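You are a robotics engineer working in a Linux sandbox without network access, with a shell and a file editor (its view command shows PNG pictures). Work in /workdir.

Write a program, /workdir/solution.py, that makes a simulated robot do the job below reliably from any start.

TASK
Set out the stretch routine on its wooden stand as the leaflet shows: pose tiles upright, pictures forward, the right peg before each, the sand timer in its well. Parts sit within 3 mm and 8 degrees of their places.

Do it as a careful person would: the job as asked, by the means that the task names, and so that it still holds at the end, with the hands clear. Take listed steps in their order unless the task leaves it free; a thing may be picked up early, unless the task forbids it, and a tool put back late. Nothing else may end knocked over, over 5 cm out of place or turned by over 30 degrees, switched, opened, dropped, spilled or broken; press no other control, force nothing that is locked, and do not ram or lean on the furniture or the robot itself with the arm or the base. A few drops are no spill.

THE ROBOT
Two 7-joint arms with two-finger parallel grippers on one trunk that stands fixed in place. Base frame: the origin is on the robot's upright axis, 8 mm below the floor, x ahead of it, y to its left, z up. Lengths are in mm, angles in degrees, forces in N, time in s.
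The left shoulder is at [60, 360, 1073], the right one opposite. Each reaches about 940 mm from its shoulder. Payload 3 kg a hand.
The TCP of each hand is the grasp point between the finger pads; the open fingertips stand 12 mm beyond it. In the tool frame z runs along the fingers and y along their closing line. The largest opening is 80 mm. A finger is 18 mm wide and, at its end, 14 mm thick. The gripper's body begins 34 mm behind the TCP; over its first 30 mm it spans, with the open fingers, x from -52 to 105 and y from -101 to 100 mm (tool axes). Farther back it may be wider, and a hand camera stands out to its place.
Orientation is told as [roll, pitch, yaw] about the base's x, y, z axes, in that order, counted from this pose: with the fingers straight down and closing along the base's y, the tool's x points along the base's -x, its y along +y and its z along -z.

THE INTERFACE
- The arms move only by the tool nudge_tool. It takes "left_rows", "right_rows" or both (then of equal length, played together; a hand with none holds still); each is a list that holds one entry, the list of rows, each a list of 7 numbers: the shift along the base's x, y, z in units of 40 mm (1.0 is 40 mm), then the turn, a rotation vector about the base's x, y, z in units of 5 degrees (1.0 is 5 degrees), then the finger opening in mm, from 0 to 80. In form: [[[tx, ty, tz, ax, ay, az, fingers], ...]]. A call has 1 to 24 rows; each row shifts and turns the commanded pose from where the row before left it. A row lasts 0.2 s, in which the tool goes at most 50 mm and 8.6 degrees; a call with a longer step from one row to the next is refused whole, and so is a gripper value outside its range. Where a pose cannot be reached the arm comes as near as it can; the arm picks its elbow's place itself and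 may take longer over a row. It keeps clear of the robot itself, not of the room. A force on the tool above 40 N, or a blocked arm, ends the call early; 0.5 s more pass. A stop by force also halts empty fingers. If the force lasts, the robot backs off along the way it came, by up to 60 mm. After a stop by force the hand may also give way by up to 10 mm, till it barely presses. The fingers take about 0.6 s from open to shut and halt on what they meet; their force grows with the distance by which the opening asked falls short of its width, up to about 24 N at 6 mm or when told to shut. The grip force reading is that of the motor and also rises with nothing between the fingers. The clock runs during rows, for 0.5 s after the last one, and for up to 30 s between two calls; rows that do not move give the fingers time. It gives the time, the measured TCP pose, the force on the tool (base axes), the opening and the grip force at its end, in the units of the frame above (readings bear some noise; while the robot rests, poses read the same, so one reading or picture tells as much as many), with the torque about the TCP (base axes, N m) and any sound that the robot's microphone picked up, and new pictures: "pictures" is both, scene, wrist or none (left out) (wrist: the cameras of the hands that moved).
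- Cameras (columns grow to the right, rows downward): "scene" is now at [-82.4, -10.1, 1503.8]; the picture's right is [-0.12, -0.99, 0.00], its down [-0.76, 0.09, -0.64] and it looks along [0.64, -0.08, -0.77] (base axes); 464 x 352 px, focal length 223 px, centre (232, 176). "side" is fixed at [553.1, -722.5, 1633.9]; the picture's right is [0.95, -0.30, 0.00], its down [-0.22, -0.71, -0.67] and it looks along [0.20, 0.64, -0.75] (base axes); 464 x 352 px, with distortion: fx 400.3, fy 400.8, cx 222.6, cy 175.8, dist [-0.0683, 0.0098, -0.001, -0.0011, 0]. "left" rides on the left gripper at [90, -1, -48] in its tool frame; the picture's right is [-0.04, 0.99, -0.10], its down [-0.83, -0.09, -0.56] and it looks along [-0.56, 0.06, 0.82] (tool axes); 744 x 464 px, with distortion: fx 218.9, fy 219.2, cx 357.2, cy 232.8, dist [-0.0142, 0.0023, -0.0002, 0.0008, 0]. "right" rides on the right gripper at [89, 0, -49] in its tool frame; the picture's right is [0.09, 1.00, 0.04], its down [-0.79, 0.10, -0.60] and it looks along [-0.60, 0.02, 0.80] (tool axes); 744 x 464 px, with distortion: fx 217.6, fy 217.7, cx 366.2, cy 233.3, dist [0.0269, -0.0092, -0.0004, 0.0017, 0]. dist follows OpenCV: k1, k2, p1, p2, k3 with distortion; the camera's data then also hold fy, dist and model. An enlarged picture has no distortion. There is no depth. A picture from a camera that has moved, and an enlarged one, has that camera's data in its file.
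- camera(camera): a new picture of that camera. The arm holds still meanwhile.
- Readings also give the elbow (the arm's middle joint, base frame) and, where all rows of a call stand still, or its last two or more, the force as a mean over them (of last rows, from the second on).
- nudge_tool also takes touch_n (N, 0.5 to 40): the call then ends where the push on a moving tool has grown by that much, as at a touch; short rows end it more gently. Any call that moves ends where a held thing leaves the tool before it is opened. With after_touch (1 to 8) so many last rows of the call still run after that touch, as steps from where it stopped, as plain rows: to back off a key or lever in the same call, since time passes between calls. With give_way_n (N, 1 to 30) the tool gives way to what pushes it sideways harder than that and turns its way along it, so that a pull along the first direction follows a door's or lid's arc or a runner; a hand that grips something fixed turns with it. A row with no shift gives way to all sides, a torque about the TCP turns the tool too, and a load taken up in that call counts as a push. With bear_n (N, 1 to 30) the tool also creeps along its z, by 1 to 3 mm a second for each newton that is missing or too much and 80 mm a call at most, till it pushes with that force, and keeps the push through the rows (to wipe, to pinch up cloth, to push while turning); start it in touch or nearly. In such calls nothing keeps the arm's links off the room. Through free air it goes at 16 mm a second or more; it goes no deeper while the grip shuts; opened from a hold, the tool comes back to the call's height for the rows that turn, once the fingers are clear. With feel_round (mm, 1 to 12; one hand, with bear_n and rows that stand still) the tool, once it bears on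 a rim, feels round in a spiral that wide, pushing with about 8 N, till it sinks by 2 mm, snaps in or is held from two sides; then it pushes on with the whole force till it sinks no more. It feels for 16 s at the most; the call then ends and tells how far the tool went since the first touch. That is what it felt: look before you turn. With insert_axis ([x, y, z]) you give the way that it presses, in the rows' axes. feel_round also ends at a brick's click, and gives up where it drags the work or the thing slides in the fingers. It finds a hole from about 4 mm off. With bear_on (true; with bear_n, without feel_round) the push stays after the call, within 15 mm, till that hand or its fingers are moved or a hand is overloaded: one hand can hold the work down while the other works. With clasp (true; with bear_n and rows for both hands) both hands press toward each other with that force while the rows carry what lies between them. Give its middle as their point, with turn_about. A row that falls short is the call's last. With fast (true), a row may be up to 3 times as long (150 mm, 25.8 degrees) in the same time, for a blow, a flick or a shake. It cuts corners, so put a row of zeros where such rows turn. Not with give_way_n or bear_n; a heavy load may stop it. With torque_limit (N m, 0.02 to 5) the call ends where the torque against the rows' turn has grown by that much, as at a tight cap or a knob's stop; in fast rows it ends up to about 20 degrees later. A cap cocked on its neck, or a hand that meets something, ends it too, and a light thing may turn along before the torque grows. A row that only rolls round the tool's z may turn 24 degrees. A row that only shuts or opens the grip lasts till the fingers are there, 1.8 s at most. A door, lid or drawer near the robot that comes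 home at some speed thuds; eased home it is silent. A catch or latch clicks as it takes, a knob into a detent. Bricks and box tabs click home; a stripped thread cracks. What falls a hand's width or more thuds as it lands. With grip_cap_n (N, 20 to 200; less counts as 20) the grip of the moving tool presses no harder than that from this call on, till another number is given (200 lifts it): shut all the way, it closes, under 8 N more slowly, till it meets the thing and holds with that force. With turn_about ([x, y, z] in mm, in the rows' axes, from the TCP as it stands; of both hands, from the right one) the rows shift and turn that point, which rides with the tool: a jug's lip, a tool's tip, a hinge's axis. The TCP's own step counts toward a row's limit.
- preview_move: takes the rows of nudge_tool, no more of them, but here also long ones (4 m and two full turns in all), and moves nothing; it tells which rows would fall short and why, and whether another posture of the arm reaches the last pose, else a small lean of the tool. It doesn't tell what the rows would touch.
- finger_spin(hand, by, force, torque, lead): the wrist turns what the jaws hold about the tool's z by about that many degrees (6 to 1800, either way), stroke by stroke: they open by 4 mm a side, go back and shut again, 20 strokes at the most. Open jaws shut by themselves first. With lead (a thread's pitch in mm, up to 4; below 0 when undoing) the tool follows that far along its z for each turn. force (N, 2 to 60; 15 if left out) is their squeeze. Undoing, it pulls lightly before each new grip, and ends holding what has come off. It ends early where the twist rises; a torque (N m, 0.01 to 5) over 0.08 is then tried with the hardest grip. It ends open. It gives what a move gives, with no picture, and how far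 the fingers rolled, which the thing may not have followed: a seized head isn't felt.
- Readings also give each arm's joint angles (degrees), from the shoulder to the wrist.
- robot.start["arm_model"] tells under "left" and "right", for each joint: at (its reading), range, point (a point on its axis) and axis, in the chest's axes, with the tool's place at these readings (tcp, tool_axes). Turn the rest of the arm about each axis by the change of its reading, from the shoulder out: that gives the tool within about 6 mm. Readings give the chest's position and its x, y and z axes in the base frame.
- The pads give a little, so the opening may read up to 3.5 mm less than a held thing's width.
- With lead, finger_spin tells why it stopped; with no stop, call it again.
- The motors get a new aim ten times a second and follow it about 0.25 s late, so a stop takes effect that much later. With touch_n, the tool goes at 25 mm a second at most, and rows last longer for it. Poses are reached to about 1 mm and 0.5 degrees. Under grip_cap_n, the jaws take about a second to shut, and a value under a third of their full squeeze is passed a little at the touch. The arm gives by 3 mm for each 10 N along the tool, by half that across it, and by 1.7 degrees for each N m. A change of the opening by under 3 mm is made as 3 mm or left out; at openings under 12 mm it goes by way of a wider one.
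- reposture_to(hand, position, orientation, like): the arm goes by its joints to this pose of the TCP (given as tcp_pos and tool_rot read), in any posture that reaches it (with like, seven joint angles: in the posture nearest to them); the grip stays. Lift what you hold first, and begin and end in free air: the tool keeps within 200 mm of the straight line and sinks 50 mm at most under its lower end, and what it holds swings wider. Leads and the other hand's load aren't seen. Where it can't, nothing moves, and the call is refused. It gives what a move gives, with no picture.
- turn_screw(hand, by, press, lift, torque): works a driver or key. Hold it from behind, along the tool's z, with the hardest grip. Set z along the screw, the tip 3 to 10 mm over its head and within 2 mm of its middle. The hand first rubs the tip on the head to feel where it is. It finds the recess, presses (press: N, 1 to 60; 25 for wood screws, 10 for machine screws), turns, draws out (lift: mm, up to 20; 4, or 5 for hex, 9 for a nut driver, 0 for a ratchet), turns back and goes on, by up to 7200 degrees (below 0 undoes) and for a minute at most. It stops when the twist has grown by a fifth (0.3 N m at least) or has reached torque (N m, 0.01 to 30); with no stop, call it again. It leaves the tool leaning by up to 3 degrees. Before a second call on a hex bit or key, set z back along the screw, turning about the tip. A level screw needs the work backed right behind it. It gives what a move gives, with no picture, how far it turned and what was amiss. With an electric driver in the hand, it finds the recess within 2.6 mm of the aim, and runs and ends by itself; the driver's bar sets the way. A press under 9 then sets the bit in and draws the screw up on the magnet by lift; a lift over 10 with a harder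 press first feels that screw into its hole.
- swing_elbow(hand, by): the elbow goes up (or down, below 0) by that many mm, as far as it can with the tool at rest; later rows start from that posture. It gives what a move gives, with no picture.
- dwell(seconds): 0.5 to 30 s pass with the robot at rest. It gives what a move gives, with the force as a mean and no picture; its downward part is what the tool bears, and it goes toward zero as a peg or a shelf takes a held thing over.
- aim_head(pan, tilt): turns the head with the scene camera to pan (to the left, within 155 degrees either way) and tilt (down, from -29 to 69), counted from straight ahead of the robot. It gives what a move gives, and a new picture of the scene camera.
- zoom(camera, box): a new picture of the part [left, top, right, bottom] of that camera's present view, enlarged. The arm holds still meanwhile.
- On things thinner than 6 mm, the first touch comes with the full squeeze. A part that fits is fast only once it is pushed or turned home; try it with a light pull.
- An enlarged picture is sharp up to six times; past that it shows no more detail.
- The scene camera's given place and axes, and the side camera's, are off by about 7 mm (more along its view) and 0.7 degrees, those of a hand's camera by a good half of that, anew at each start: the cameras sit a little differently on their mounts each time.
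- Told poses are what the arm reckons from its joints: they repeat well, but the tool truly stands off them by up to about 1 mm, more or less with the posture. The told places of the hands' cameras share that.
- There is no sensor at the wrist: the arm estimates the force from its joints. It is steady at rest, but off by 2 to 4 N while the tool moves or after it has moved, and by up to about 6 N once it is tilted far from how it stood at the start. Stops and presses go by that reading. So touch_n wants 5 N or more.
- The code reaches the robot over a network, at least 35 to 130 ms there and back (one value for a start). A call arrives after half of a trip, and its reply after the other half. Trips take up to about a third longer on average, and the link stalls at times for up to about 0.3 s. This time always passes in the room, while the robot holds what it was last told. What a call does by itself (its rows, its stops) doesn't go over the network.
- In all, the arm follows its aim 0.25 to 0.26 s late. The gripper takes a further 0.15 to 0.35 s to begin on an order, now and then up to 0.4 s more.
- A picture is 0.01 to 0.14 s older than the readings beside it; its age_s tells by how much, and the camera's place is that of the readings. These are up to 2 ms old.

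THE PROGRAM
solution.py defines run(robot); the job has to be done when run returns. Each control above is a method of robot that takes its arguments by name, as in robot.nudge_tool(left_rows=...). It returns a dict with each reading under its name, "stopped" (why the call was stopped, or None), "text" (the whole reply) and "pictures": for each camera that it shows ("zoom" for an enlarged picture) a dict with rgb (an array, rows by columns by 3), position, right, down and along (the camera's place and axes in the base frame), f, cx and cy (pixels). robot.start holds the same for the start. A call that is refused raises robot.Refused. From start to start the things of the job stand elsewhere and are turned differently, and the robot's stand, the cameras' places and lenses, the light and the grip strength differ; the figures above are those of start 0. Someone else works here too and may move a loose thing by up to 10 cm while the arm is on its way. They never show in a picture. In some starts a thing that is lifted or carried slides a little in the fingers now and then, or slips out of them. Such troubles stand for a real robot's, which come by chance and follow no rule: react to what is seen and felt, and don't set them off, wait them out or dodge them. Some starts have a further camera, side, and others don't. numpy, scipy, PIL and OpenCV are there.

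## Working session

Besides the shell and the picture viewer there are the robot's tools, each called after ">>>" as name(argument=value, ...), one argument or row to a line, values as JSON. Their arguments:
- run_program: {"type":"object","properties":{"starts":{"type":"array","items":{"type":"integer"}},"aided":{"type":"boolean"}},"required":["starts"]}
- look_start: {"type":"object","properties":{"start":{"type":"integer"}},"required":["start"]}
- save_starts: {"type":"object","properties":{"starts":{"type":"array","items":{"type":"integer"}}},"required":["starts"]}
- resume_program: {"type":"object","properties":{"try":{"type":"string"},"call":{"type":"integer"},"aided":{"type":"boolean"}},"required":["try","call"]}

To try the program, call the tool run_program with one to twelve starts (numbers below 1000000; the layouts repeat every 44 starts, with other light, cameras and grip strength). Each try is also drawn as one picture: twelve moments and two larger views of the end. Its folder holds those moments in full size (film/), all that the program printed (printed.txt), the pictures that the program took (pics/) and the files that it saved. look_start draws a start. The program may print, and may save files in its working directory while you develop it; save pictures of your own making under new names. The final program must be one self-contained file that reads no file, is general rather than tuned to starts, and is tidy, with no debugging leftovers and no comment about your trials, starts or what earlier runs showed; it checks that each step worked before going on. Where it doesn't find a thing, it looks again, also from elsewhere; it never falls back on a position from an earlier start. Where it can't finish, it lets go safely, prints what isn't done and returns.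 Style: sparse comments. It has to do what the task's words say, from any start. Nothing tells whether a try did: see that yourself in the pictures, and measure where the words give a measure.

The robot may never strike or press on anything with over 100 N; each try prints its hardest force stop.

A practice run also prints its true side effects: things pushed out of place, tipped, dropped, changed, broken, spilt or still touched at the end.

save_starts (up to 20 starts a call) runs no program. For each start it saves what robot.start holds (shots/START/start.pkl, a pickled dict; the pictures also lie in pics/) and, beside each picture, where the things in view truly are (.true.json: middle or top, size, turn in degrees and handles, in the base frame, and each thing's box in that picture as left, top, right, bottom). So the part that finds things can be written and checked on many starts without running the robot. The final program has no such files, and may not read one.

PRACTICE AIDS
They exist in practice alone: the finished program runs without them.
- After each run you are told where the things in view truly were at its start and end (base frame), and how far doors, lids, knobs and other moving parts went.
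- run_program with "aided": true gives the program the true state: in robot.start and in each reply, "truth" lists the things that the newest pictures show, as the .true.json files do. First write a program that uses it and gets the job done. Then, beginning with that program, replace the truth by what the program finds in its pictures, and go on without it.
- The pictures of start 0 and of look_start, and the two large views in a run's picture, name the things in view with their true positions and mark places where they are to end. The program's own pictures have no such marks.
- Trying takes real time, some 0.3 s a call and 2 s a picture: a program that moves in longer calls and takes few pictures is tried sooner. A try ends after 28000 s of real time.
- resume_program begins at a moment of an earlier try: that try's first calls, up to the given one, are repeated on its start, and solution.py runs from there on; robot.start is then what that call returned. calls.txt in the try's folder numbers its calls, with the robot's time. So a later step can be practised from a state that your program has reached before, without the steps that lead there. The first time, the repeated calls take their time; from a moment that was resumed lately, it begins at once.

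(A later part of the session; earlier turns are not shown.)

```bash
cd /workdir && cat src/g_plan.py
```

```text
# ---------------------------------------------------------------- choosing grips and stopovers

FINGER_PLAY, SQUEEZE, ASKEW = 6, 8, 8


@dataclass
class Grips:
    """Ways to hold a part: the tool's pose on it, the width and a cost for each."""
    poses: np.ndarray
    widths: np.ndarray
    costs: np.ndarray

    def __getitem__(self, index):
        return Grips(self.poses[index], self.widths[index], self.costs[index])


def leaning(lean):
    """From a frame midway between the pads, with y along their closing line, to the tool."""
    return pose(turn=np.multiply.outer(lean, (0, -1, 0))) @ level(0, 0, 3, 180) @ TOOL_DOWN


def usual_grips(*families):
    """Where a part is thinner than the fingers are wide, shallow grips take it off a top."""
    grips = []
    for frame, width, radius, leans, cost in families:
        for lean in sorted({*leans, *np.negative(leans)}):
            corner = 9 * (abs(np.cos(np.radians(lean))) + abs(np.sin(np.radians(lean))))
            ease = cost + min(((lean - 28) / 55) ** 2, 0.7)
            depths = [(0, ease)] if abs(lean) <= 90 else []
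            if abs(lean) >= 40 and radius < 20:
                depths.append((-np.sign(lean) * max(corner + 1.2 - radius, 0), ease + 1.2))
            grips += [(frame @ pose((back, 0, 0)) @ leaning(lean), width, price)
                      for back, price in depths]
    return Grips(*map(np.array, zip(*grips)))


def random_grips(kind, count=15000):
    """Grips all over a part, for one that lies where the usual ones do not fit."""
    grips = []
    for height, turn, width, spread in PINCHES[kind]:
        shares = RANDOM.uniform(-1, 1, (count, 3)) * (1, 0, 1)
        spins, leans = RANDOM.uniform(0, 360, (2, count))
        poses = (level(0, 0, height, spins * (kind is not TILE)) @ pose(turn=turn)
                 @ pose(shares * spread) @ leaning(leans))
        costs = 2.5 + np.sum(shares ** 4, 1)
        costs[gaps(poses, PALM_BOXES, kind.boxes, within=4)[0]] = np.inf
        grips.append((poses, np.full(count, width), costs))
    return Grips(*map(np.concatenate, zip(*grips)))


GRIPS = {
    TILE: usual_grips(*[(level(0, 0, 0, yaw) @ frame, *rest) for yaw in (0, 180) for frame, *rest in (
        (pose((0, 0, 47)), 52, 4, (0, 10, 20, 30, 40, 48, 60), 0),
        (pose((0, 0, 53)), 52, 4, (0, 10, 20, 30, 39, 48, 60), 0.15),
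        (pose((0, 0, 58)), 52, 4, (0, 10, 20, 30, 40, 48, 60, 75), 0.3),
        (pose((0, 0, 65)), 52, 4, (0, 10, 20, 30, 39, 48, 60), 0.7),
        (pose((0, 0, 38)), 52, 4, (60, 75, 90, 110, 130), 0.3),
        (pose((0, 0, 52), (0, 0, 90)), 8, 26, (0,), 1.5),
        (pose((0, 0, 60), (0, 0, 90)), 8, 26, (30, 60, 90), 2),
        (pose((0, 0, 36), (90, 0, 0)), 72, 4, (60, 90, 120), 1.5))]),
    PEG: usual_grips((pose((0, 0, 25)), 14, 7, (0, 10, 20, 30, 38), 0),
                     (pose((0, 0, 29)), 14, 7, (0, 10, 20, 30, 38, 45, 55, 65, 75, 90), 0.1),
                     (pose((0, 0, 24)), 14, 7, (90, 110, 130), 0.2),
                     (pose((0, 0, 17), (90, 0, 0)), 34, 7, (60, 90, 120), 1.5)),
    TIMER: usual_grips((pose((0, 0, 68)), 26, 13, (0, 15, 30, 45, 60, 75, 90, 120), 0))}
PINCHES = {TILE: [(36, (0, 0, 0), 52, (10, 0, 36)), (36, (90, 0, 0), 72, (10, 0, 26)),
                  (36, (0, 0, 90), 8, (28, 0, 38))],
           PEG: [(24, (0, 0, 0), 14, (7, 0, 12)), (17, (90, 0, 0), 34, (7, 0, 7))],
           TIMER: [(height, (0, 0, 0), 26, (7, 0, 12)) for height in (10, 70)]}


@dataclass
class Move:
    """The next step toward one of the goals: a grip, and what is left to do from each seat."""
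    cost: float
    part: Part
    arm: Arm
    tool: np.ndarray
    held: np.ndarray
    width: float
    goals: list = None
    onward: dict = None


def approach(part, tools):
    """The way back from a grip that takes the open fingers clear of the part."""
    way = across(UP, tools[..., :3, 1])
    top = (apply(part.pose, part.kind.corners) @ way.T).max(0)
    return way * (top + 27 - np.sum(tools[..., :3, 3] * way, -1))[..., None]


class Planner:
    """Finds the cheapest chain of grips and stopovers that brings a part to its goal.

    The toll is what it costs to have another part in the way.
    """

    def __init__(self, scene, arms, mishaps, toll=np.inf):
        self.scene, self.arms, self.mishaps, self.toll = scene, arms, mishaps, toll

    def hand_costs(self, part, tools, widths):
        """What it costs each arm to have its hand at each of the poses, fingers open."""
        costs = np.full((len(self.arms), len(tools)), np.inf)
        down = tools[:, 2, 2] < 0
        if down.any():
            costs[:, down] = [arm.strain(tools[down]) for arm in self.arms]
        things = (self.scene.furniture(), np.inf), (self.scene.others(part), self.toll)
        for width in np.unique(widths):
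            fingers = finger_boxes(min(width + FINGER_PLAY, 80))
            for boxes, least, room in ((fingers, 0.2, 2.5), (PALM_BOXES + CAMERA_BOXES, 2, 9)):
                crowding = np.zeros(len(tools))
                for obstacles, toll in things:
                    chosen = np.nonzero((widths == width) & np.isfinite(costs).any(0))[0]
                    index, gap = gaps(tools[chosen], boxes, obstacles, room)
                    np.maximum.at(crowding, chosen[index], (1 - gap.clip(0) / room) ** 2)
                    np.add.at(costs.T, chosen[index[gap < least]], toll)
                costs += crowding
        for arm, tool, price in self.mishaps:
            alike = ((norm(tools[:, :3, 3] - tool[:3, 3]) < 15)
                     & (abs(tools - tool)[:, :3, :3].max((1, 2)) < 0.22))
            costs[self.arms.index(arm), alike] += price
        return costs

    def opening(self, move):
        """As wide an opening as there is room for round a part that is to be taken."""
        for play in range(16, FINGER_PLAY - 1, -2):
            fingers = placed(finger_boxes(move.width + play), move.tool)
            if not touching(fingers, self.scene.solids(move.part), within=1.5):
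                break
        return min(move.width + play, 80)

    def grip_costs(self, part, places, grips):
        """The costs of holding the part, by arm, place, spin and grip, and the tool's poses."""
        tools = np.array(places)[:, None, None] @ part.kind.spins[:, None] @ grips.poses
        costs = self.hand_costs(part, tools.reshape(-1, 4, 4), np.resize(grips.widths, tools.size // 16))
        return costs.reshape((-1,) + tools.shape[:3]), tools

    def best_grip(self, part, later):
        """The cheapest move with a usual grip, given what each arm's grips will cost later."""
        grips = GRIPS[part.kind]
        costs, tools = self.grip_costs(part, [part.pose], grips)
        costs = costs[:, 0] + later[:, None] + grips.costs + 1
        arm, spin, grip = np.unravel_index(costs.argmin(), costs.shape)
        return Move(costs.min(), part, self.arms[arm], tools[0, spin, grip], inverse(grips.poses[grip]),
                    grips.widths[grip])

    def rescue_grip(self, part, onward):
        """The cheapest move with any grip; it may be a little askew, as the pads align the part."""
        grips = random_grips(part.kind)
        askew = RANDOM.uniform(-ASKEW, ASKEW, (len(grips.costs), 3)) * (1, 0, 1)
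        tools = part.pose @ grips.poses @ pose(turn=askew)
        costs = self.hand_costs(part, tools, grips.widths) + grips.costs + norm(askew) / 10 + 1
        fit = np.nonzero(np.isfinite(costs).any(0) & (abs(tools[:, 2, 1]) < 0.8))[0]
        for share in (0.3, 0.6, 1):
            before = shifted(tools[fit], share * approach(part, tools[fit]))
            fit = fit[np.isfinite(self.hand_costs(part, before, grips.widths[fit])).any(0)]
        fit = fit[np.argsort(costs.min(0)[fit])[:60]]
        if not len(fit):
            return None
        later = self.grip_costs(part, [seat.pose for seat in onward], grips[fit])[0].min(2)
        costs = costs[:, fit] + (later + np.array([*onward.values()])[:, None]).min(1)
        arm, best = np.unravel_index(costs.argmin(), costs.shape)
        grip = grips[fit[best]]
        return Move(costs.min(), part, self.arms[arm], tools[fit[best]], inverse(grip.poses), grip.widths)

    def onward(self, part, goals, stopovers):
        """What the rest of the way costs with each arm's grips, and from each useful seat."""
        seats, grips = goals + [seat for seat in stopovers if seat not in goals], GRIPS[part.kind]
        there = self.grip_costs(part, [seat.pose for seat in seats], grips)[0].min(2)
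        tolls = np.array([0.1 if seat.depth else 1.2 if seat.rest in (1, 2) else 3 for seat in seats])
        rest = np.where(np.arange(len(seats)) < len(goals), tolls - 0.1, np.inf)
        for _ in range(6):
            later = (there + rest[:, None]).min(1)
            rest = np.minimum(rest, (there + later[:, None] + grips.costs + 1).min((0, 2)) + tolls)
        return later, {seat: cost for seat, cost in zip(seats, rest) if np.isfinite(cost)}

    def plan(self, part, goals):
        """Tries a direct move, then stopovers, then any grip, till a move is good enough."""
        goals = [goal for goal in goals if np.isfinite(self.toll) or self.scene.is_free(goal, part)]
        if not goals:
            return None
        for choice, enough in enumerate((2.3, 5.5, 12)):
            later, onward = self.onward(part, goals, self.scene.stopovers(part, choice))
            move = self.best_grip(part, later)
            if move.cost < enough:
                break
        else:
            if not self.scene.socket_of(part) and (rescue := self.rescue_grip(part, onward)):
                move = min(move, rescue, key=lambda move: move.cost)
        return replace(move, goals=goals, onward=onward) if np.isfinite(move.cost) else None

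    def choose(self, pairs):
        """Of the pairs of goal and parts, a move for the first that is easy, else for the easiest."""
        moves = []
        for goal, parts in pairs:
            moves += filter(None, (self.plan(part, [goal]) for part in parts))
            if any(move.cost < (7.5 if move.part.pose[2, 2] > 0.9 else 16) for move in moves):
                break
        return min(moves, key=lambda move: move.cost, default=None)

    def aside(self, part, space):
        """A move that takes a part out of the space."""
        return self.plan(part, [seat for seat in self.scene.stopovers(part)
                                if not touching(placed(part.kind.boxes, seat.pose), space, within=10)
                                and (not seat.rest or part.pose[2, 2] < 0.9)])

    def put(self, move, held, onward):
        """The best seat for a part as it is held: the cost, the seat and the part's spin on it."""
        seats, spins = list(onward), move.part.kind.spins
        tools = np.array([seat.pose @ spins @ inverse(held) for seat in seats]).reshape(-1, 4, 4)
        costs = self.hand_costs(move.part, tools, np.full(len(tools), move.width))
        costs = costs[self.arms.index(move.arm)].reshape(len(seats), -1)
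        costs += np.array(list(onward.values()))[:, None]
        seat, spin = np.unravel_index(costs.argmin(), costs.shape)
        return costs.min(), seats[seat], spins[spin]

    def space(self, move):
        """The boxes that a move needs to have free."""
        _, seat, spin = self.put(move, move.held, move.onward)
        boxes = hand_boxes(move.width + FINGER_PLAY)
        return (placed(boxes, move.tool) + placed(boxes, seat.pose @ spin @ inverse(move.held))
                + placed(move.part.kind.boxes, seat.pose))
```

```bash
cd /workdir && cat src/h_job.py
```

```text
# ---------------------------------------------------------------- the job

# Where the left hand takes pictures from (the right one mirrored): x, y, z, lean and twist.
CALIBRATION_POSTS = [(50, 0, 140, 15, 0), (0, 70, 140, 25, -90), (-20, 0, 140, 10, -180),
                     (30, 0, 135, 50, -180)]
SURVEY_POSTS = [(110, 140, 150, 30, -180), (-40, 60, 150, 30, -180), (-140, 190, 150, 30, -180)]
SEATED = (2.5, 6)
PECKS = [(0, 0), (1.6, 0), (-1.6, 0), (0, 1.6), (0, -1.6), (3.2, 0), (-3.2, 0)]


class Job:
    def __init__(self, robot):
        self.robot = robot
        self.arms = [Arm(robot, name) for name in ('left', 'right')]
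        self.head = Camera(robot, 'scene')
        self.scene = self.planner = None
        self.goals, self.mishaps, self.doubted, self.put_aside = {}, [], [], []

    # Moving about

    def way(self, arm, end):
        """Stops that lead up, across above everything in between, and down to the end."""
        boxes = hand_boxes(max(arm.opening, arm.width))
        boxes += placed(arm.part.kind.boxes, arm.held) if arm.part else []
        obstacles = self.scene.furniture() + self.scene.others() if self.scene else []
        for height in min(arm.aim[2, 3], end[2, 3]) + np.arange(0, 240, 8):
            first, last = (arm.within_reach(shifted(tool, max(height - tool[2, 3], 0) * UP), 3)
                           for tool in (arm.aim, end))
            tools = shifted(np.array([first] + arm.between(first, last, 15)), -10 * UP)
            if not len(gaps(tools, boxes, obstacles, 8)[0]):
                break
        return first, last, end

    def park(self, but=None):
        for arm in self.arms:
            if arm is not but and not arm.rests():
                try:
                    arm.go(*self.way(arm, arm.rest))
                except Trouble:
                    arm.go(arm.within_reach(shifted(arm.pose, (arm.rest - arm.pose)[2, 3] * UP), 40))
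                arm.unwind()

    def look_from(self, arm, frame, post):
        x, y, z, lean, twist = post
        tool = frame @ pose((x, y * arm.side, z), (0, -lean, 0)) @ level(0, 0, 0, twist * arm.side)
        self.park(but=arm)
        with suppress(Trouble):
            arm.go(*self.way(arm, arm.within_reach(tool @ TOOL_DOWN, 25)))
        return arm.look()

    # Looking things over

    def find_stand_by_head(self):
        for pan, tilt in ((0, 40), (0, 50), (18, 40), (-18, 40)):
            wide = View(self.robot.aim_head(pan=pan, tilt=tilt)['pictures']['scene'], self.head)
            middle = np.array([750, 10 * pan, 810])
            view = self.head.zoom(wide, middle + grid((-150, 300), (-400, 400), [20]))
            stand = find_stand(view, (*middle, 0), (180, 220, 25, 12))
            if stand is not None:
                return stand
        raise Trouble('the stand is not to be seen')

    def head_views(self, frame):
        self.park()
        wide = self.head.look()
        return [self.head.zoom(wide, apply(frame, grid((-160, 150), (-10 * side, 340 * side), (0, 70))))
                for side in (1, -1)]

    def calibrate_cameras(self):
        self.park()
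        stand = self.find_stand_by_head()
        views = self.head_views(stand)
        sightings = [(view, find_digits(view, stand, [])) for view in views]
        for arm, post in itertools.product(self.arms, CALIBRATION_POSTS):
            views.append(self.look_from(arm, stand, post))
            seen = find_stand(views[-1], (*stand[:3, 3], yaw_of(stand)), (45, 36, 25, 3))
            if seen is not None:
                sightings.append((views[-1], find_digits(views[-1], seen, [])))
        cameras = [self.head] + [arm.camera for arm in self.arms]
        stand = calibrate(sightings, [camera.mount for camera in cameras], stand)
        bare = apply(stand, grid((-60, -50, -40), np.arange(-130, 150, 10), [0]))
        for camera in cameras:
            camera.grey = np.median(np.concatenate(
                [sample(view.rgb, view.project(bare[view.sees(bare, placed(STAND.boxes, stand))]))
                 for view in views if view.camera is camera]), axis=0)
        note('calibrated', stand, {c.name: (c.mount, c.grey) for c in cameras}, [len(d) for _, d in sightings])
        self.scene = Scene(stand)
        self.planner = Planner(self.scene, self.arms, self.mishaps)

    def leaflet_views(self):
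        mat = self.scene.mat.pose
        self.park()
        for spread in (270, 420):
            yield self.head.zoom(self.head.look(), apply(mat, grid((250, 450), (-spread, spread), (0, 280))))
        for arm in self.arms:
            yield self.look_from(arm, mat, (0, 0, 170, 25, 0))

    def read_routine(self):
        for view in self.leaflet_views():
            routine = read_leaflet(view, apply(self.scene.mat.pose, (350, 0, 130)))
            if routine:
                tiles = [Part(TILE, colour, figure=figure) for colour, figure, _ in routine]
                pegs, timer = [Part(PEG, colour) for _, _, colour in routine], [Part(TIMER, 'white')]
                self.scene.parts = tiles + timer + pegs
                self.goals = {seat: part.colour for parts in (tiles, pegs, timer)
                              for seat, part in zip(self.scene.sockets[parts[0].kind], parts)}
                return
        raise Trouble('the leaflet cannot be read')

    def survey(self, retry):
        """Takes pictures from all round, from other places in a retry, and finds everything anew."""
        scene = self.scene
        posts = SURVEY_POSTS + retry * RANDOM.uniform(-15, 15, (3, 5)) * (1, 1, 0, 0, 0)
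        views = [self.look_from(arm, scene.mat.pose, post)
                 for arm in sorted(self.arms, key=Arm.rests) for post in posts]
        views += self.head_views(scene.mat.pose)
        sightings = [(view, find_digits(view, scene.stand.pose, scene.others(), 25)) for view in views]
        scene.move(scene.stand, calibrate(sightings, [], scene.stand.pose))
        scene.find(views, least=0.48 - 0.02 * retry)
        for fixture in scene.racks + [scene.strip]:
            fixture.pose = refine(fixture, fixture.pose, views, scene.solids(fixture), ON_A_TOP)
        note('survey', [(str(p), p.pose) for p in scene.parts + scene.fixtures])

    def check_place(self, part, view):
        """Makes sure that a part is still where it was, as far as the view shows that place."""
        shifts, blockers = grid(*[np.arange(-12, 13, 1.5)] * 2, [0]), self.scene.solids(part)
        poses, near = pose(shifts) @ part.pose, norm(shifts) < 3.1
        hits, counts = np.add(evidence(part, poses, [view], blockers),
                              edge_evidence(part, poses, view, blockers))
        scores = hits / (counts + 10)
        note('there', str(part), counts[near].min(), scores[near].max(), scores.max(), view.mm_per_pixel(part.pose[:3, 3]))
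        if counts[near].min() > 40 and scores[near].max() < max(0.3, scores.max() - 0.12):
            # A doubt is raised once for each place; if the survey finds the part there, that holds.
            if not any(norm(part.pose[:3, 3] - place) < 3 for place in self.doubted):
                self.doubted.append(part.pose[:3, 3])
                raise Trouble(f'the {part} does not seem to be where it was')

    # Taking and putting

    def grasp(self, move):
        arm, part, scene, rise = move.arm, move.part, self.scene, approach(move.part, move.tool)
        grip = inverse(part.pose) @ move.tool
        self.park(but=arm)
        arm.opening = opening = self.planner.opening(move)
        arm.go(*self.way(arm, shifted(move.tool, rise)))
        view = arm.look()
        for other in scene.parts:
            if other is part or (other.boxes and not scene.socket_of(other)
                                 and norm(other.pose[:3, 3] - arm.pose[:3, 3]) < 200):
                self.check_place(other, view)
        turnable = part.kind is TILE or abs(part.pose[2, 2]) < 0.9
        part.pose = refine(part, part.pose, [view], scene.solids(part),
                           (2, 2, 0.2, 0.2, 0.2, 3 if turnable else 0.01))
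        note('seen', str(part), part.pose)
        tool = part.pose @ grip
        arm.go(shifted(tool, rise - 8 * unit(rise)))
        short = arm.feel(tool, 8)
        if short > 3:
            arm.go(shifted(arm.aim, rise))
            raise Trouble(f'the hand met something on its way to the {part}')
        arm.set_fingers(move.width - SQUEEZE)
        note('gripped', str(part), short, arm.width, arm.force)
        if not -4 < arm.width - move.width < 2:
            arm.set_fingers(opening)
            arm.go(shifted(arm.aim, rise), step=8)
            raise Trouble(f'the fingers did not get hold of the {part}')
        off = inverse(arm.pose) @ tool
        arm.held = pose(off[:3, 3] * (1, 0, 1), turn_of(off) * (0, 1, 0)) @ move.held
        arm.part, arm.taken, part.pose = part, arm.pose, None

    def take(self, move):
        """Lifts the part, unless the arm cannot reach both ends of the move or the hold is poor."""
        arm, (_, seat, spin) = move.arm, self.planner.put(move, move.held, move.onward)
        stops = [shifted(move.tool, approach(move.part, move.tool)), move.tool,
                 seat.pose @ spin @ inverse(move.held)]
        note('move', str(move.part), move.cost, arm.name, move.width, move.tool, str(seat.fixture), seat.pose)
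        self.park(but=arm)
        if not arm.reaches(*stops):
            self.mishaps.append((arm, stops[2 if arm.reaches(*stops[:2]) else 1], np.inf))
            note('unreachable')
            return False
        self.grasp(move)
        origin = arm.pose @ arm.held
        shifts = grid(*[np.arange(-1.5, 1.6, 0.5)] * 3)
        guesses = pose(shifts) @ arm.held
        scores = closeness(arm.part, arm.pose @ guesses, self.close_up(arm, arm.look()),
                           self.scene.solids())
        arm.apparent = guesses[np.argmax(scores - 0.01 * norm(shifts) ** 2)]
        note('reference', str(arm.part), arm.pose @ arm.held, arm.pose @ arm.apparent)
        arm.go(shifted(arm.aim, 22 * UP), step=7)
        self.check_hold(arm, arm.look())
        pads, before = (apply(inverse(held), 3 * UP) for held in (arm.held, move.held))
        if norm(pads - before) > 5 and (abs(pads - arm.part.kind.heart) > arm.part.kind.half).any():
            note('regrip')
            self.mishaps.append((arm, move.tool, 0.3))
            arm.feel(shifted(arm.taken, -2 * UP), 7)
            self.let_go(arm, origin)
            if not self.scene.socket_of(move.part):
                raise Trouble(f'the {move.part} had slid to the fingertips and was put back')
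        return bool(arm.part)

    @staticmethod
    def close_up(arm, view):
        if arm.part.kind is not PEG:
            return view
        return arm.camera.zoom(view, apply(arm.pose @ arm.held, grid((-20, 20), (-20, 20), (-14, 40))))

    def check_hold(self, arm, view):
        """Notes how the part has slid between the fingers; downward is the likeliest way."""
        view, blockers = self.close_up(arm, view), self.scene.solids()
        slides = grid(np.arange(-22, 23), [0], np.arange(-22, 23))
        downs = unit(np.linspace(-arm.taken[2, :3], -arm.pose[2, :3], 9) * (1, 0, 1))
        along = slides @ downs.T
        askew = np.sqrt((norm(slides) ** 2 - abs(along).max(1) ** 2).clip(0))
        doubt = 0.035 + 0.04 * (along.max(1) < 0) + 0.06 * (askew - 0.8).clip(0, 2)
        scores = closeness(arm.part, arm.pose @ pose(slides) @ arm.apparent, view, blockers)
        slide = slides[np.argmax(scores - doubt * (norm(slides) > 2.1))]
        if norm(slide) > 2.1:
            arm.held, arm.apparent = shifted(arm.held, slide), shifted(arm.apparent, slide)
        note('hold', str(arm.part), arm.pose @ arm.held, slide, scores[norm(slides) < 2.1].max(), scores.max())

    def check_seat(self, seat, view, load):
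        """Measures where the seat's fixture stands, by the same picture as the part in the hand."""
        scene, fixture = self.scene, seat.fixture
        blockers = scene.solids(fixture) + load
        if fixture is scene.stand:
            digits = find_digits(view, fixture.pose, blockers)
            note('digits', list(digits))
            if len(digits) >= 2:
                scene.move(fixture, fit_stand(view, digits, fixture.pose, (2, 2, 0.7, 0.5)))
        elif seat.depth:
            scene.move(fixture, refine(fixture, fixture.pose, [view], blockers, ON_A_TOP))
        note('seat', str(fixture), fixture.pose)

    def line_up(self, arm, seat, spin):
        """Brings the part to just above its seat; gives the tool's pose that seats it."""
        tool = seat.pose @ spin @ inverse(arm.held)
        arm.go(*self.way(arm, shifted(tool, (seat.depth + 20) * UP))[:2])
        for _ in range(4):
            view = arm.look()
            self.check_hold(arm, view)
            self.check_seat(seat, view, placed(arm.part.kind.boxes, arm.pose @ arm.held))
            tool = seat.pose @ spin @ inverse(arm.held)
            above = shifted(tool, (seat.depth + 6) * UP)
            near = norm(above[:3, 3] - arm.pose[:3, 3]) < 3
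            arm.go(above, step=15)
            if near:
                break
        return tool

    def lower(self, arm, seat, tool):
        """Lowers the part into its seat; where it meets the rim, it tries again a little aside."""
        sideways = across(tool[:3, 1], UP)
        for onward, aside in PECKS if seat.depth else PECKS[:1]:
            target = shifted(tool, onward * np.cross(sideways, UP) + aside * sideways - 2 * UP)
            if onward or aside:
                lifted = shifted(arm.pose, 3 * UP)
                arm.go(lifted, shifted(target, (lifted[2, 3] - target[2, 3]) * UP))
            short = arm.feel(target, 12 if seat.depth else 7) - 2
            note('lower', onward, aside, short, arm.force)
            if 2 < short < seat.depth - 1:
                short = arm.feel(target, 15) - 2
                note('lower', onward, aside, short, arm.force)
            if short < -1.2:
                short += arm.feel(shifted(target, -18 * UP), 7) - 18
                note('lower', onward, aside, short, arm.force)
            if short < max(seat.depth - 6, 3):
                return
        raise Trouble(f'the {arm.part} does not go into its seat')

    def put(self, move):
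        """Seats the part; where that fails it goes to another seat, and all is looked over anew."""
        arm, onward, trouble = move.arm, move.onward, None
        for _ in range(4):
            cost, seat, spin = self.planner.put(move, arm.held, onward)
            try:
                if np.isfinite(cost):
                    self.lower(arm, seat, self.line_up(arm, seat, spin))
                    note('put', str(move.part), True, arm.force)
                    self.let_go(arm, seat.pose @ spin)
            except Trouble as failure:
                note('put', str(move.part), False, arm.force)
                trouble = failure
                self.mishaps.append((arm, seat.pose @ spin @ inverse(arm.held), 1))
                arm.go(shifted(arm.aim, 12 * UP), step=7)
            if not arm.part:
                break
            onward = self.planner.onward(move.part, move.goals, self.scene.stopovers(move.part))[1]
        if trouble or arm.part:
            raise trouble or Trouble(f'there is no seat for the {move.part}')

    def set_down(self, arm):
        """Puts what the hand holds down as it is, on a free spot near the middle of the mat."""
        scene, part = self.scene, arm.part
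        corners, spots = apply(arm.pose @ arm.held, part.kind.corners), scene.spots()[::23]
        tools = pose(spots - (*corners.mean(0)[:2], corners[:, 2].min())) @ arm.pose
        for height in range(0, 60, 10):
            tools = shifted(tools, min(height, 10) * UP)
            costs = self.planner.hand_costs(part, tools, np.full(len(tools), arm.width))
            costs = costs[self.arms.index(arm)] + norm(spots - apply(scene.mat.pose, (-50, 0, 0))) / 100
            costs[gaps(shifted(tools, 12 * UP) @ arm.held, part.kind.boxes, scene.solids(), 8)[0]] += 10
            if np.isfinite(costs.min()):
                arm.go(*self.way(arm, shifted(tools[costs.argmin()], 20 * UP)))
                arm.feel(shifted(tools[costs.argmin()], -(height + 10) * UP), 7)
                return self.let_go(arm, arm.pose @ arm.held)
        raise Trouble(f'there is no room for the {part}')

    @staticmethod
    def let_go(arm, at):
        arm.part.pose, arm.part = at, None
        arm.set_fingers(arm.opening + SQUEEZE + FINGER_PLAY)
        arm.go(shifted(arm.aim, 30 * UP), step=10)

    def slide_stand(self, handle, by):
        """Slides the stand along its x; the tile in the given slot serves as a handle."""
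        stand, tile = self.scene.stand, self.holder(handle)
        shift, slack = by * stand.pose[:3, 0], 5 * np.sign(by) * stand.pose[:3, 0]
        ends = shifted(tile.pose @ GRIPS[TILE].poses, shift + slack)
        move = self.planner.best_grip(tile, np.array([arm.strain(ends) for arm in self.arms]))
        if np.isinf(move.cost):
            raise Trouble('the stand cannot be taken hold of')
        self.mishaps.append((move.arm, move.tool, 0.2))
        self.grasp(move)
        arm, start = move.arm, move.arm.aim
        short = arm.feel(shifted(start, shift + slack), 25)
        shift *= np.clip(1 - (short - 2) / abs(by), 0, 1)
        note('slid', by, short, arm.force)
        arm.go(shifted(start, shift), step=4)
        self.scene.move(stand, shifted(stand.pose, shift))
        self.let_go(arm, handle.pose)

    # The whole

    def holder(self, goal):
        """The part that sits rightly in a goal, if any."""
        for part in self.scene.parts:
            if (part.kind is goal.kind and part.colour == self.goals[goal] and part.pose is not None
                    and (goal.misfit(part.pose) < SEATED).all()):
                return part
        return None

    def open_goals(self, but=()):
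        """The goals that are still to be filled, each with the parts that could fill it."""
        holders = {goal: self.holder(goal) for goal in self.goals}
        loose = [part for part in self.scene.parts
                 if part.pose is not None and part not in (*holders.values(), *but)]
        return [(goal, [part for part in loose if part.kind is goal.kind and part.colour == colour])
                for goal, colour in self.goals.items() if not holders[goal]]

    def make_room(self, space, but=None):
        """A move that takes one of the parts in the space out of it, if there is one."""
        for part in self.scene.parts:
            if part is not but and self.put_aside.count(part) < 3 and touching(part.boxes, space, 2):
                if move := self.planner.aside(part, space):
                    self.put_aside.append(part)
                    return move
        return None

    def next_move(self, first=None):
        pairs = sorted(self.open_goals(but=self.put_aside), key=lambda pair: pair[0] is not first)
        if move := self.planner.choose(pairs):
            return move
        lenient = Planner(self.scene, self.arms, self.mishaps, toll=3)
        if blocked := lenient.choose(pairs):
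            space = lenient.space(blocked)
            if not touching(self.scene.others(blocked.part), space, within=0.2):
                return blocked
            move = self.make_room(space, but=blocked.part)
        return move or self.planner.choose(self.open_goals())

    def shortfall(self):
        """How much nearer the stand has to be for the arms to reach its back row well."""
        bare = Planner(Scene(self.scene.mat.pose), self.arms, [])
        for pull in (0, 20, 28, 36):
            bare.scene.stand.pose = self.scene.mat.pose @ pose((-pull, 0, 0))
            slots = [seat.pose for seat in bare.scene.sockets[TILE][:4]]
            costs = bare.grip_costs(self.scene.parts[0], slots, GRIPS[TILE])[0] + GRIPS[TILE].costs
            if costs.min((0, 2, 3)).max() < 0.7:
                break
        return pull

    def step(self):
        """Does the next thing that there is to do; tells whether there was any."""
        scene, handle = self.scene, self.scene.sockets[TILE][6]
        pull = self.shortfall()
        busy = any(parts for _, parts in self.open_goals())
        off = (inverse(scene.stand.pose) @ scene.mat.pose)[0, 3] - pull * busy
        if not pull or abs(off) < 6:
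            move = self.next_move()
        elif not self.holder(handle):
            move = self.next_move(first=handle)
        elif not (move := self.make_room([box((-12 + min(off, 0), -12), (-185, 185), (0, 24),
                                              scene.stand.pose)])):
            self.slide_stand(handle, off)
            self.survey(0)
            return True
        try:
            if move and self.take(move):
                self.put(move)
        except Trouble:
            self.mishaps.append((move.arm, move.tool, 0.5))
            raise
        return bool(move)

    def clear_hands(self):
        for arm in self.arms:
            if arm.part:
                self.set_down(arm)

    def set_out(self):
        self.calibrate_cameras()
        self.read_routine()
        steps = idle = 0
        for _ in range(30):
            try:
                self.clear_hands()
                self.survey(retry=idle)
                idle += 1
                while steps < 90 and self.step():
                    steps, idle = steps + 1, 0
            except (Trouble, self.robot.Refused) as trouble:
                print(trouble)
                note('trouble', str(trouble))
                idle = 0
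            if idle >= (4 if self.open_goals() else 1):
                return


def run(robot):
    job = Job(robot)
    for stage in (job.set_out, job.clear_hands, job.park):
        try:
            stage()
        except (Trouble, robot.Refused) as trouble:
            print(trouble)
    if not job.goals:
        print('not done: nothing has been set out')
    for goal, colour in job.goals.items():
        if not job.holder(goal):
            print(f'not done: the {colour} {goal.kind.name} is not in its place')
```

```bash
cd /workdir && cat summ.py notes.py calls.py tr.py rv.py tmp/x_drop.py src/dev_tail.py ed.py; ls runs | tail -30
```

```text
import sys
from rv import *
def summ(run,everything=False):
    R=Run(run); print('==',run); line=''
    def out(l):
        if everything or any(k in l for k in('SLIDE','ERR','FAIL','!','UNREACH','missing [\'','PECK','slid')): print(l)
    for n in R.N:
        t=n[1]
        if t=='move':
            out(line); lean=angle(n[6][:3,2],-UP)
            line=f'{n[0]} {n[2]} c{n[3]:.1f} {n[4][0]} w{n[5]} l{lean:.0f} ->{n[7].split()[1]}'
        if t=='gripped': line+=f' g({n[3]:.0f},{n[4]:.1f})'
        if t=='hold':
            v=[p for p in R.pics if p['call']<=n[0] and not p['zoom']][-1]; T=v['reply'].get('truth')
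            if norm(n[4][[0,2]])>2.1: line+=f' SLIDE@{n[0]}{n[4].round(1)}'
            if T:
                off,tt=truth_off(globals(),part_of(n[2]),T,n[3])
                if off is not None and 2.2<norm(off)<28: line+=f' ERR@{n[0]}{off.round(1)}'
        if t=='lower': line+=f' {"PECK" if n[2] or n[3] else ""}{n[4]:.0f}'
        if t=='put': line+=' ok' if n[3] else ' FAIL'
        if t=='slid': line+=f' slid {n[2]:.0f} short {n[3]:.1f} F{n[4]}'
        if t=='regrip': line+=' !REGRIP'
        if t=='dropping': line+=' (drop)'
        if t=='unreachable': line+=' UNREACH'
        if t=='trouble': line+=f' !{n[0]} {n[2]}'
        if t=='survey': line+=f' [survey {n[0]} missing {[a for a,P in n[2] if P is None]}]'
    out(line)
for r in sys.argv[1:]:
    if r!='all': summ(r,'all' in sys.argv)
import sys,pickle,numpy as np
from scipy.spatial.transform import Rotation as R
np.set_printoptions(precision=1,suppress=True,linewidth=200)
def f(a):
    if isinstance(a,np.ndarray) and a.shape==(4,4):
        return '<%s %s>'%(a[:3,3],R.from_matrix(a[:3,:3]).as_euler('xyz',degrees=True))
    if isinstance(a,(float,np.floating)): return '%.2f'%a
    if isinstance(a,(list,tuple)): return '['+' '.join(f(x) for x in a)+']'
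    if isinstance(a,dict): return '{'+' '.join(str(k)+':'+f(v) for k,v in a.items())+'}'
    return str(a)
if __name__=='__main__':
    run=sys.argv[1]; lo,hi=int(sys.argv[2]),int(sys.argv[3]); tags=sys.argv[4:]
    N=pickle.load(open(f'runs/{run}/notes.pkl','rb'))
    import re
    for n in N:
        if lo<=n[0]<=hi and (n[1] in tags if tags else n[1] not in('try','search','round','there','survey','calibrated')):
            print(re.sub(r'\s+',' ',' '.join(f(x) for x in n)).replace('[ ','['))
import sys,pickle,numpy as np
np.set_printoptions(precision=1,suppress=True,linewidth=200)
run=sys.argv[1]; lo,hi=int(sys.argv[2]),int(sys.argv[3])
log=pickle.load(open(f'runs/{run}/log.pkl','rb'))
for i,(n,kw,r,t) in enumerate(log):
    if lo<=i<=hi:
        if n=='nudge_tool' and 'refused' not in r:
            h='left' if 'left_rows' in kw else 'right'; rows=np.array(kw[h+'_rows'][0])
            print(i,h,len(rows),(rows[:,:3].sum(0)*40),(rows[:,3:6].sum(0)*5),rows[-1,6],{k:v for k,v in kw.items() if 'rows' not in k},'t',r['time_s'],np.array(r[h+'_tcp_pos']),np.array(r[h+'_tool_rot']),'F',np.array(r[h+'_force']),'w',r[h+'_width'],(r['stopped'] or '')[:70], np.array(r[h+'_joint angles']).round().astype(int) if len(sys.argv)>4 else '')
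        else: print(i,n,{k:v for k,v in kw.items() if 'rows' not in k},r.get('refused',''), r.get('text','')[:300] if n=='preview_move' else '')
import sys,pickle,numpy as np
np.set_printoptions(precision=1,suppress=True,linewidth=200)
run,lo,hi,name,h=sys.argv[1],int(sys.argv[2]),int(sys.argv[3]),sys.argv[4],sys.argv[5]
log=pickle.load(open(f'runs/{run}/log.pkl','rb'))
for i in range(lo,hi+1):
    n,kw,r,t=log[i]
    for t in r.get('truth') or []:
        if t['name'].startswith(name) and h+'_tcp_pos' in r: print(i,n,r.get('time_s'),np.array(t['centre']),np.array(t['centre'])-r[h+'_tcp_pos'],t['yaw'],t['tilt'],r[h+'_width'],r[h+'_finger_force'])
from data import *
import build
def note(*a): pass
src(globals(),*build.ORDER)
class Run:
    def __init__(s,run):
        s.log,s.pics=load(run); s.N=pickle.load(open(f'runs/{run}/notes.pkl','rb'))
        c=[n for n in s.N if n[1]=='calibrated'][0]; s.stand=c[2]; s.C={}
        for k,(m,g) in c[3].items():
            s.C[k]=Camera(None,k); s.C[k].mount=m; s.C[k].grey=g
    def view(s,call):
        p=[p for p in s.pics if p['call']==call][0]; v=View(rgb(p),s.C[p['cam']]); n=p['cam']; v.pic=p
        if n!='scene':
            r=p['reply']; T=pose(r[n+'_tcp_pos'],Rotation.from_euler('xyz',r[n+'_tool_rot'],degrees=True).as_rotvec(degrees=True))@TOOL_DOWN
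            v.hand=placed(finger_boxes(r[n+'_width']+4)+PALM_BOXES[:2],T); v.tool=T
        return v
    def notes(s,tag,lo=0,hi=9999): return [n for n in s.N if n[1]==tag and lo<=n[0]<=hi]
def part_of(name):
    c,k=name.split(' ',1); return Part({'tile':TILE,'peg':PEG,'sand timer':TIMER}[k],c)
def plot(x,Y,lo,hi,w=700,h=300,title=''):
    im=np.full((h,w,3),255,np.uint8); rng=np.random.default_rng(0)
    X=lambda a:(np.asarray(a)-x[0])/(x[-1]-x[0])*(w-1); Yy=lambda a:(hi-np.asarray(a))/(hi-lo)*(h-1)
    for g in np.arange(np.ceil(lo*10),hi*10)/10: cv2.line(im,(0,int(Yy(g))),(w,int(Yy(g))),(220,220,220)); cv2.putText(im,'%.1f'%g,(0,int(Yy(g))),0,.35,(0,0,0))
    for y in Y: cv2.polylines(im,[np.int32(np.c_[X(x),Yy(np.nan_to_num(y))]*8)],False,tuple(int(c) for c in rng.integers(0,200,3)),1,cv2.LINE_AA,3)
    cv2.putText(im,title,(40,15),0,.5,(0,0,0)); return im
def survey_of(R,c):
    S=R.notes('survey',c,c)[-1][2]; sc=Scene(R.stand)
    for f,(n,P) in zip(sc.fixtures,S[17:]): f.pose=P
    for n,P in S[:17]: p=part_of(n); p.pose=P; sc.parts.append(p)
    V=[R.view(p['call']) for p in R.pics if c-25<p['call']<=c and (p['cam']!='scene' or p['zoom'])][-8:]
    return sc,V


_line_up = Job.line_up
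def line_up(self, arm, seat, spin):
    if not hasattr(self, 'dice'):
        self.dice, self.drops = np.random.default_rng(int(abs(self.robot.start['left_tcp_pos'][0]) * 10)), 0
    if self.dice.random() < (0.25 if arm.part.kind is not PEG else 0.15) and self.drops < 4:
        self.drops += 1
        tool = seat.pose @ spin @ inverse(arm.held)
        path = arm.path(self.way(arm, shifted(tool, (seat.depth + 20) * UP))[:2])
        dist = norm(np.array(path)[:, :3, 3] - arm.taken[:3, 3])
        k = max(1, min(np.argmax(dist >= min(self.dice.uniform(35, 130), dist.max())) - 1, len(path) - 2))
        arm.play(path[:k])
        note('dropping', str(arm.part))
        opening, part, arm.part = arm.opening, arm.part, None
        arm.opening = min(opening + 16, 80)
        arm.play(path[k:k + 3])
        arm.opening, arm.part = opening, part
        arm.play([arm.aim] * 2)
    return _line_up(self, arm, seat, spin)
Job.line_up = line_up


NOTES = []
def note(*a):
    import copy
    NOTES.append((len(LOG) - 1,) + copy.deepcopy(a))
_run = run
def run(robot):
    import pickle, time, traceback
    log = []
    def slim(r):
        d = {k: v for k, v in r.items() if k not in ('pictures',)}
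        d['pictures'] = {c: {k: v for k, v in p.items() if k != 'rgb'} for c, p in (r.get('pictures') or {}).items()}
        return d
    class Rec:
        Refused = robot.Refused
        start = robot.start
        def __getattr__(self, name):
            def call(**kw):
                t = time.time()
                if len(log) > 1500: raise RuntimeError('too many calls')
                try:
                    r = getattr(robot, name)(**kw)
                except robot.Refused as e:
                    log.append((name, kw, {'refused': str(e)}, 0)); print('REFUSED', name, e); raise
                log.append((name, kw, slim(r), time.time() - t))
                return r
            return call
    log.append(('start', {}, slim(robot.start), 0))
    globals()['LOG'] = log
    t0 = time.time()
    try:
        _run(Rec())
    except Exception:
        print('CRASH', traceback.format_exc())
    finally:
        pickle.dump(log, open('log.pkl', 'wb'))
        if 'NOTES' in globals(): pickle.dump(NOTES, open('notes.pkl', 'wb'))
        print('real', round(time.time() - t0), 'in calls', round(sum(l[3] for l in log)), 'cpu', round(time.process_time()))
def sub(f,a,b):
    f=f'src/{f}.py'; s=open(f).read()
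    assert s.count(a)==1,(f,s.count(a),a[:60])
    open(f,'w').write(s.replace(a,b))
def block(f,a,z,b):
    """replace from a up to (not including) z"""
    f=f'src/{f}.py'; s=open(f).read()
    assert s.count(a)==1,(f,s.count(a),a[:60])
    i=s.index(a); j=s.index(z,i+1) if z else len(s)
    open(f,'w').write(s[:i]+b+s[j:])
008_start1
008_start2
008_start3
008_start4
008_start5
008_start6
008_start7
008_start8
008_start9
009_start4
009_start9
010_start9
011_start9
012_start2
012_start4
012_start9
013_start0
013_start13
013_start18
013_start2
013_start7
013_start8
014_start45
014_start47
014_start49
014_start50
014_start54
014_start55
014_start56
014_start59
```

```bash
cd /workdir && export OMP_NUM_THREADS=1; python summ.py 014_start45 | cut -c1-220 | tail -70
```

```text
== 014_start45
87 orange tile c2.2 r w52 l20 ->stand g(-0,52.1) (drop) FAIL !102 the orange tile has slipped out of the fingers [survey 123 missing []]
123 orange tile c3.3 r w52 l10 ->stand g(-0,51.5) ERR@136[-1.2  0.9  1.7] 0 ok
163 green tile c2.1 r w52 l30 ->stand g(0,52.1) (drop) FAIL !179 the green tile has slipped out of the fingers [survey 198 missing []]
198 green tile c12.5 l w8 l22 ->mat g(-1,8.1) (drop) FAIL !212 the green tile has slipped out of the fingers [survey 231 missing []]
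231 green tile c9.4 l w8 l30 ->stand g(-0,8.1) (drop) FAIL !245 the green tile has slipped out of the fingers [survey 263 missing []]
263 green tile c10.8 l w8 l30 ->stand g(0,8.1) SLIDE@273[-19.   0.  16.] -1 ok
301 green tile c2.0 l w52 l30 ->stand g(1,51.5) SLIDE@315[-2.  0.  1.] -2 -1 ok
345 blue tile c2.2 r w52 l20 ->stand g(-0,52.1) !355 the blue tile has slipped out of the fingers [survey 375 missing []]
522 black peg c1.1 r w14 l30 ->stand !527 the red peg does not seem to be where it was [survey 548 missing []]
```

```bash
cd /workdir && export OMP_NUM_THREADS=1; python summ.py 014_start45 all | cut -c1-220 | tail -16; cat runs/014_start45/printed.txt | tail -12; python notes.py 014_start45 500 560 there move try survey | cut -c1-1500
```

```text
281 green tile c5.7 l w8 l30 ->rack g(0,8.1) -1 ok
301 green tile c2.0 l w52 l30 ->stand g(1,51.5) SLIDE@315[-2.  0.  1.] -2 -1 ok
322 teal tile c1.6 r w52 l20 ->stand g(-0,52.1) -0 ok
345 blue tile c2.2 r w52 l20 ->stand g(-0,52.1) !355 the blue tile has slipped out of the fingers [survey 375 missing []]
375 blue tile c2.1 r w52 l39 ->stand g(1,51.5) -0 ok
394 purple tile c2.1 l w52 l20 ->stand g(-0,51.5) 0 ok
414 grey tile c2.2 r w52 l20 ->stand g(-0,52.1) -1 -1 ok
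437 red peg c1.1 l w14 l30 ->stand g(-0,13.0) -0 ok
459 white peg c1.1 l w14 l30 ->stand g(0,13.0) 0 ok
480 white peg c1.1 l w14 l30 ->stand g(-0,13.0) 0 ok
501 black peg c1.1 l w14 l30 ->stand g(-0,13.0) 0 ok
522 black peg c1.1 r w14 l30 ->stand !527 the red peg does not seem to be where it was [survey 548 missing []]
548 black peg c1.1 r w14 l30 ->stand g(-0,13.3) -1 ok
570 red peg c1.1 r w14 l30 ->stand g(-0,13.0) -1 ok
591 white peg c1.1 l w14 l30 ->stand g(-0,13.0) -0 ok
616 white sand timer c1.0 l w26 l30 ->stand g(-0,25.7) -0 ok [survey 652 missing []] [survey 672 missing []] [survey 691 missing []] [survey 710 missing []]
the orange tile has slipped out of the fingers
the green tile has slipped out of the fingers
the green tile has slipped out of the fingers
the green tile has slipped out of the fingers
the blue tile has slipped out of the fingers
the red peg does not seem to be where it was
not done: the red peg is not in its place
real 1281 in calls 1036 cpu 167
501 move black peg 1.12 left 14 <[548.7 -161.8 847.8] [180. -30. -2.4]> wood stand <[730.6 -109.2 849.9] [0. 0. -5.5]>
504 there white sand timer 100.70 0.68 0.68 0.67
504 there black peg 84.10 0.65 0.65 0.65
522 move black peg 1.12 right 14 <[559.8 159.6 843.8] [-180. -30. -5.2]> wood stand <[688.3 117.9 821.9] [0. 0. -5.5]>
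527 there black peg 91.30 0.55 0.55 0.52
527 there red peg 41.75 0.17 0.24 0.51
548 try pink tile [0.6 0.6]
548 try orange tile [0.7 0.7]
548 try yellow tile [0.7 0.7]
548 try green tile [0.7 0.7]
548 try teal tile [0.7 0.7]
548 try blue tile [0.7 0.6]
548 try purple tile [0.6 0.6]
548 try grey tile [0.6 0.6]
548 try white sand timer [0.6 0.5]
548 try red peg [0.7 0.6]
548 try white peg [0.6 0.6]
548 try white peg [0.6 0.5]
548 try black peg [0.6 0.5]
548 try black peg [0.6 0.6]
548 try red peg [0.7 0.6]
548 try white peg [0.6 0.6]
548 try red peg [0.1 0. ]
548 try red peg [0. 0.4 0. 0. 0.4 0. ]
548 try red peg [0.6 0.7 0.5 0.6 0.6 0.5]
548 survey [[pink tile <[784. 108.1 847.9] [-0. -0. -6.4]>] [orange tile <[777. 35.4 847.9] [-0. -0. -7.]>] [yellow tile <[770. -38.1 847.9] [0. -0. -5.7]>] [green tile <[762.7 -111.4 847.9] [0. -0. -5.4]>] [teal tile <[720. 115.4 819.9] [0. -0. -5.2]>] [blue tile <[713.2 41.3 819.9] [0. -0. -3.8]>] [purple tile <[706. -32.1 819.9] [0. -0. -5.8]>] [grey tile <[698.6 -106.4 819.9] [0. -0. -5.7]>] [white sand timer <[596. -186.7 812.2] [-0. -0. 92.7]>] [red peg <[562.5 -36.6 816.2] [-0. -0. -4.5]>] [white peg <[566.5 5.1 816.2] [-0. -0. -7.8]>] [white peg <[745. 37.8 849.9] [-0. -0. -4.5]>] [black peg <[731.3 -109. 849.9] [-0. -0. -7.4]>] [black peg <[561.3 159.3 812.2] [-0. -0. 114.]>] [red peg <[752.4 111.7 849.9] [0. -0. -4.9]>] [white peg <[737.8 -35.5 849.9] [0. -0. -4.2]>] [red peg <[503.8 138.6 809.9] [-92.6 77.9 -71.8]>] [grey mat <[668.8 -25.4 812.2] [0. 0. -5.5]>] [wood stand <[668.9 -25.6 811.9] [0. 0. -5.5]>] [wood rack <[693.3 225.2 812.2] [0. -0. -5.5]>] [wood rack <[644.7 -276.9 812.2] [-0. 0. -5.5]>] [wood strip <[564.4 -15.8 812.2] [-0. 0. -5.6]>]]
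548 move black peg 1.12 right 14 <[559.9 159.8 843.8] [-180. -30. -21.]> wood stand <[688.8 118.2 821.9] [0. 0. -5.5]>
552 there black peg 90.10 0.56 0.56 0.52
552 there red peg 43.46 0.38 0.38 0.53
```

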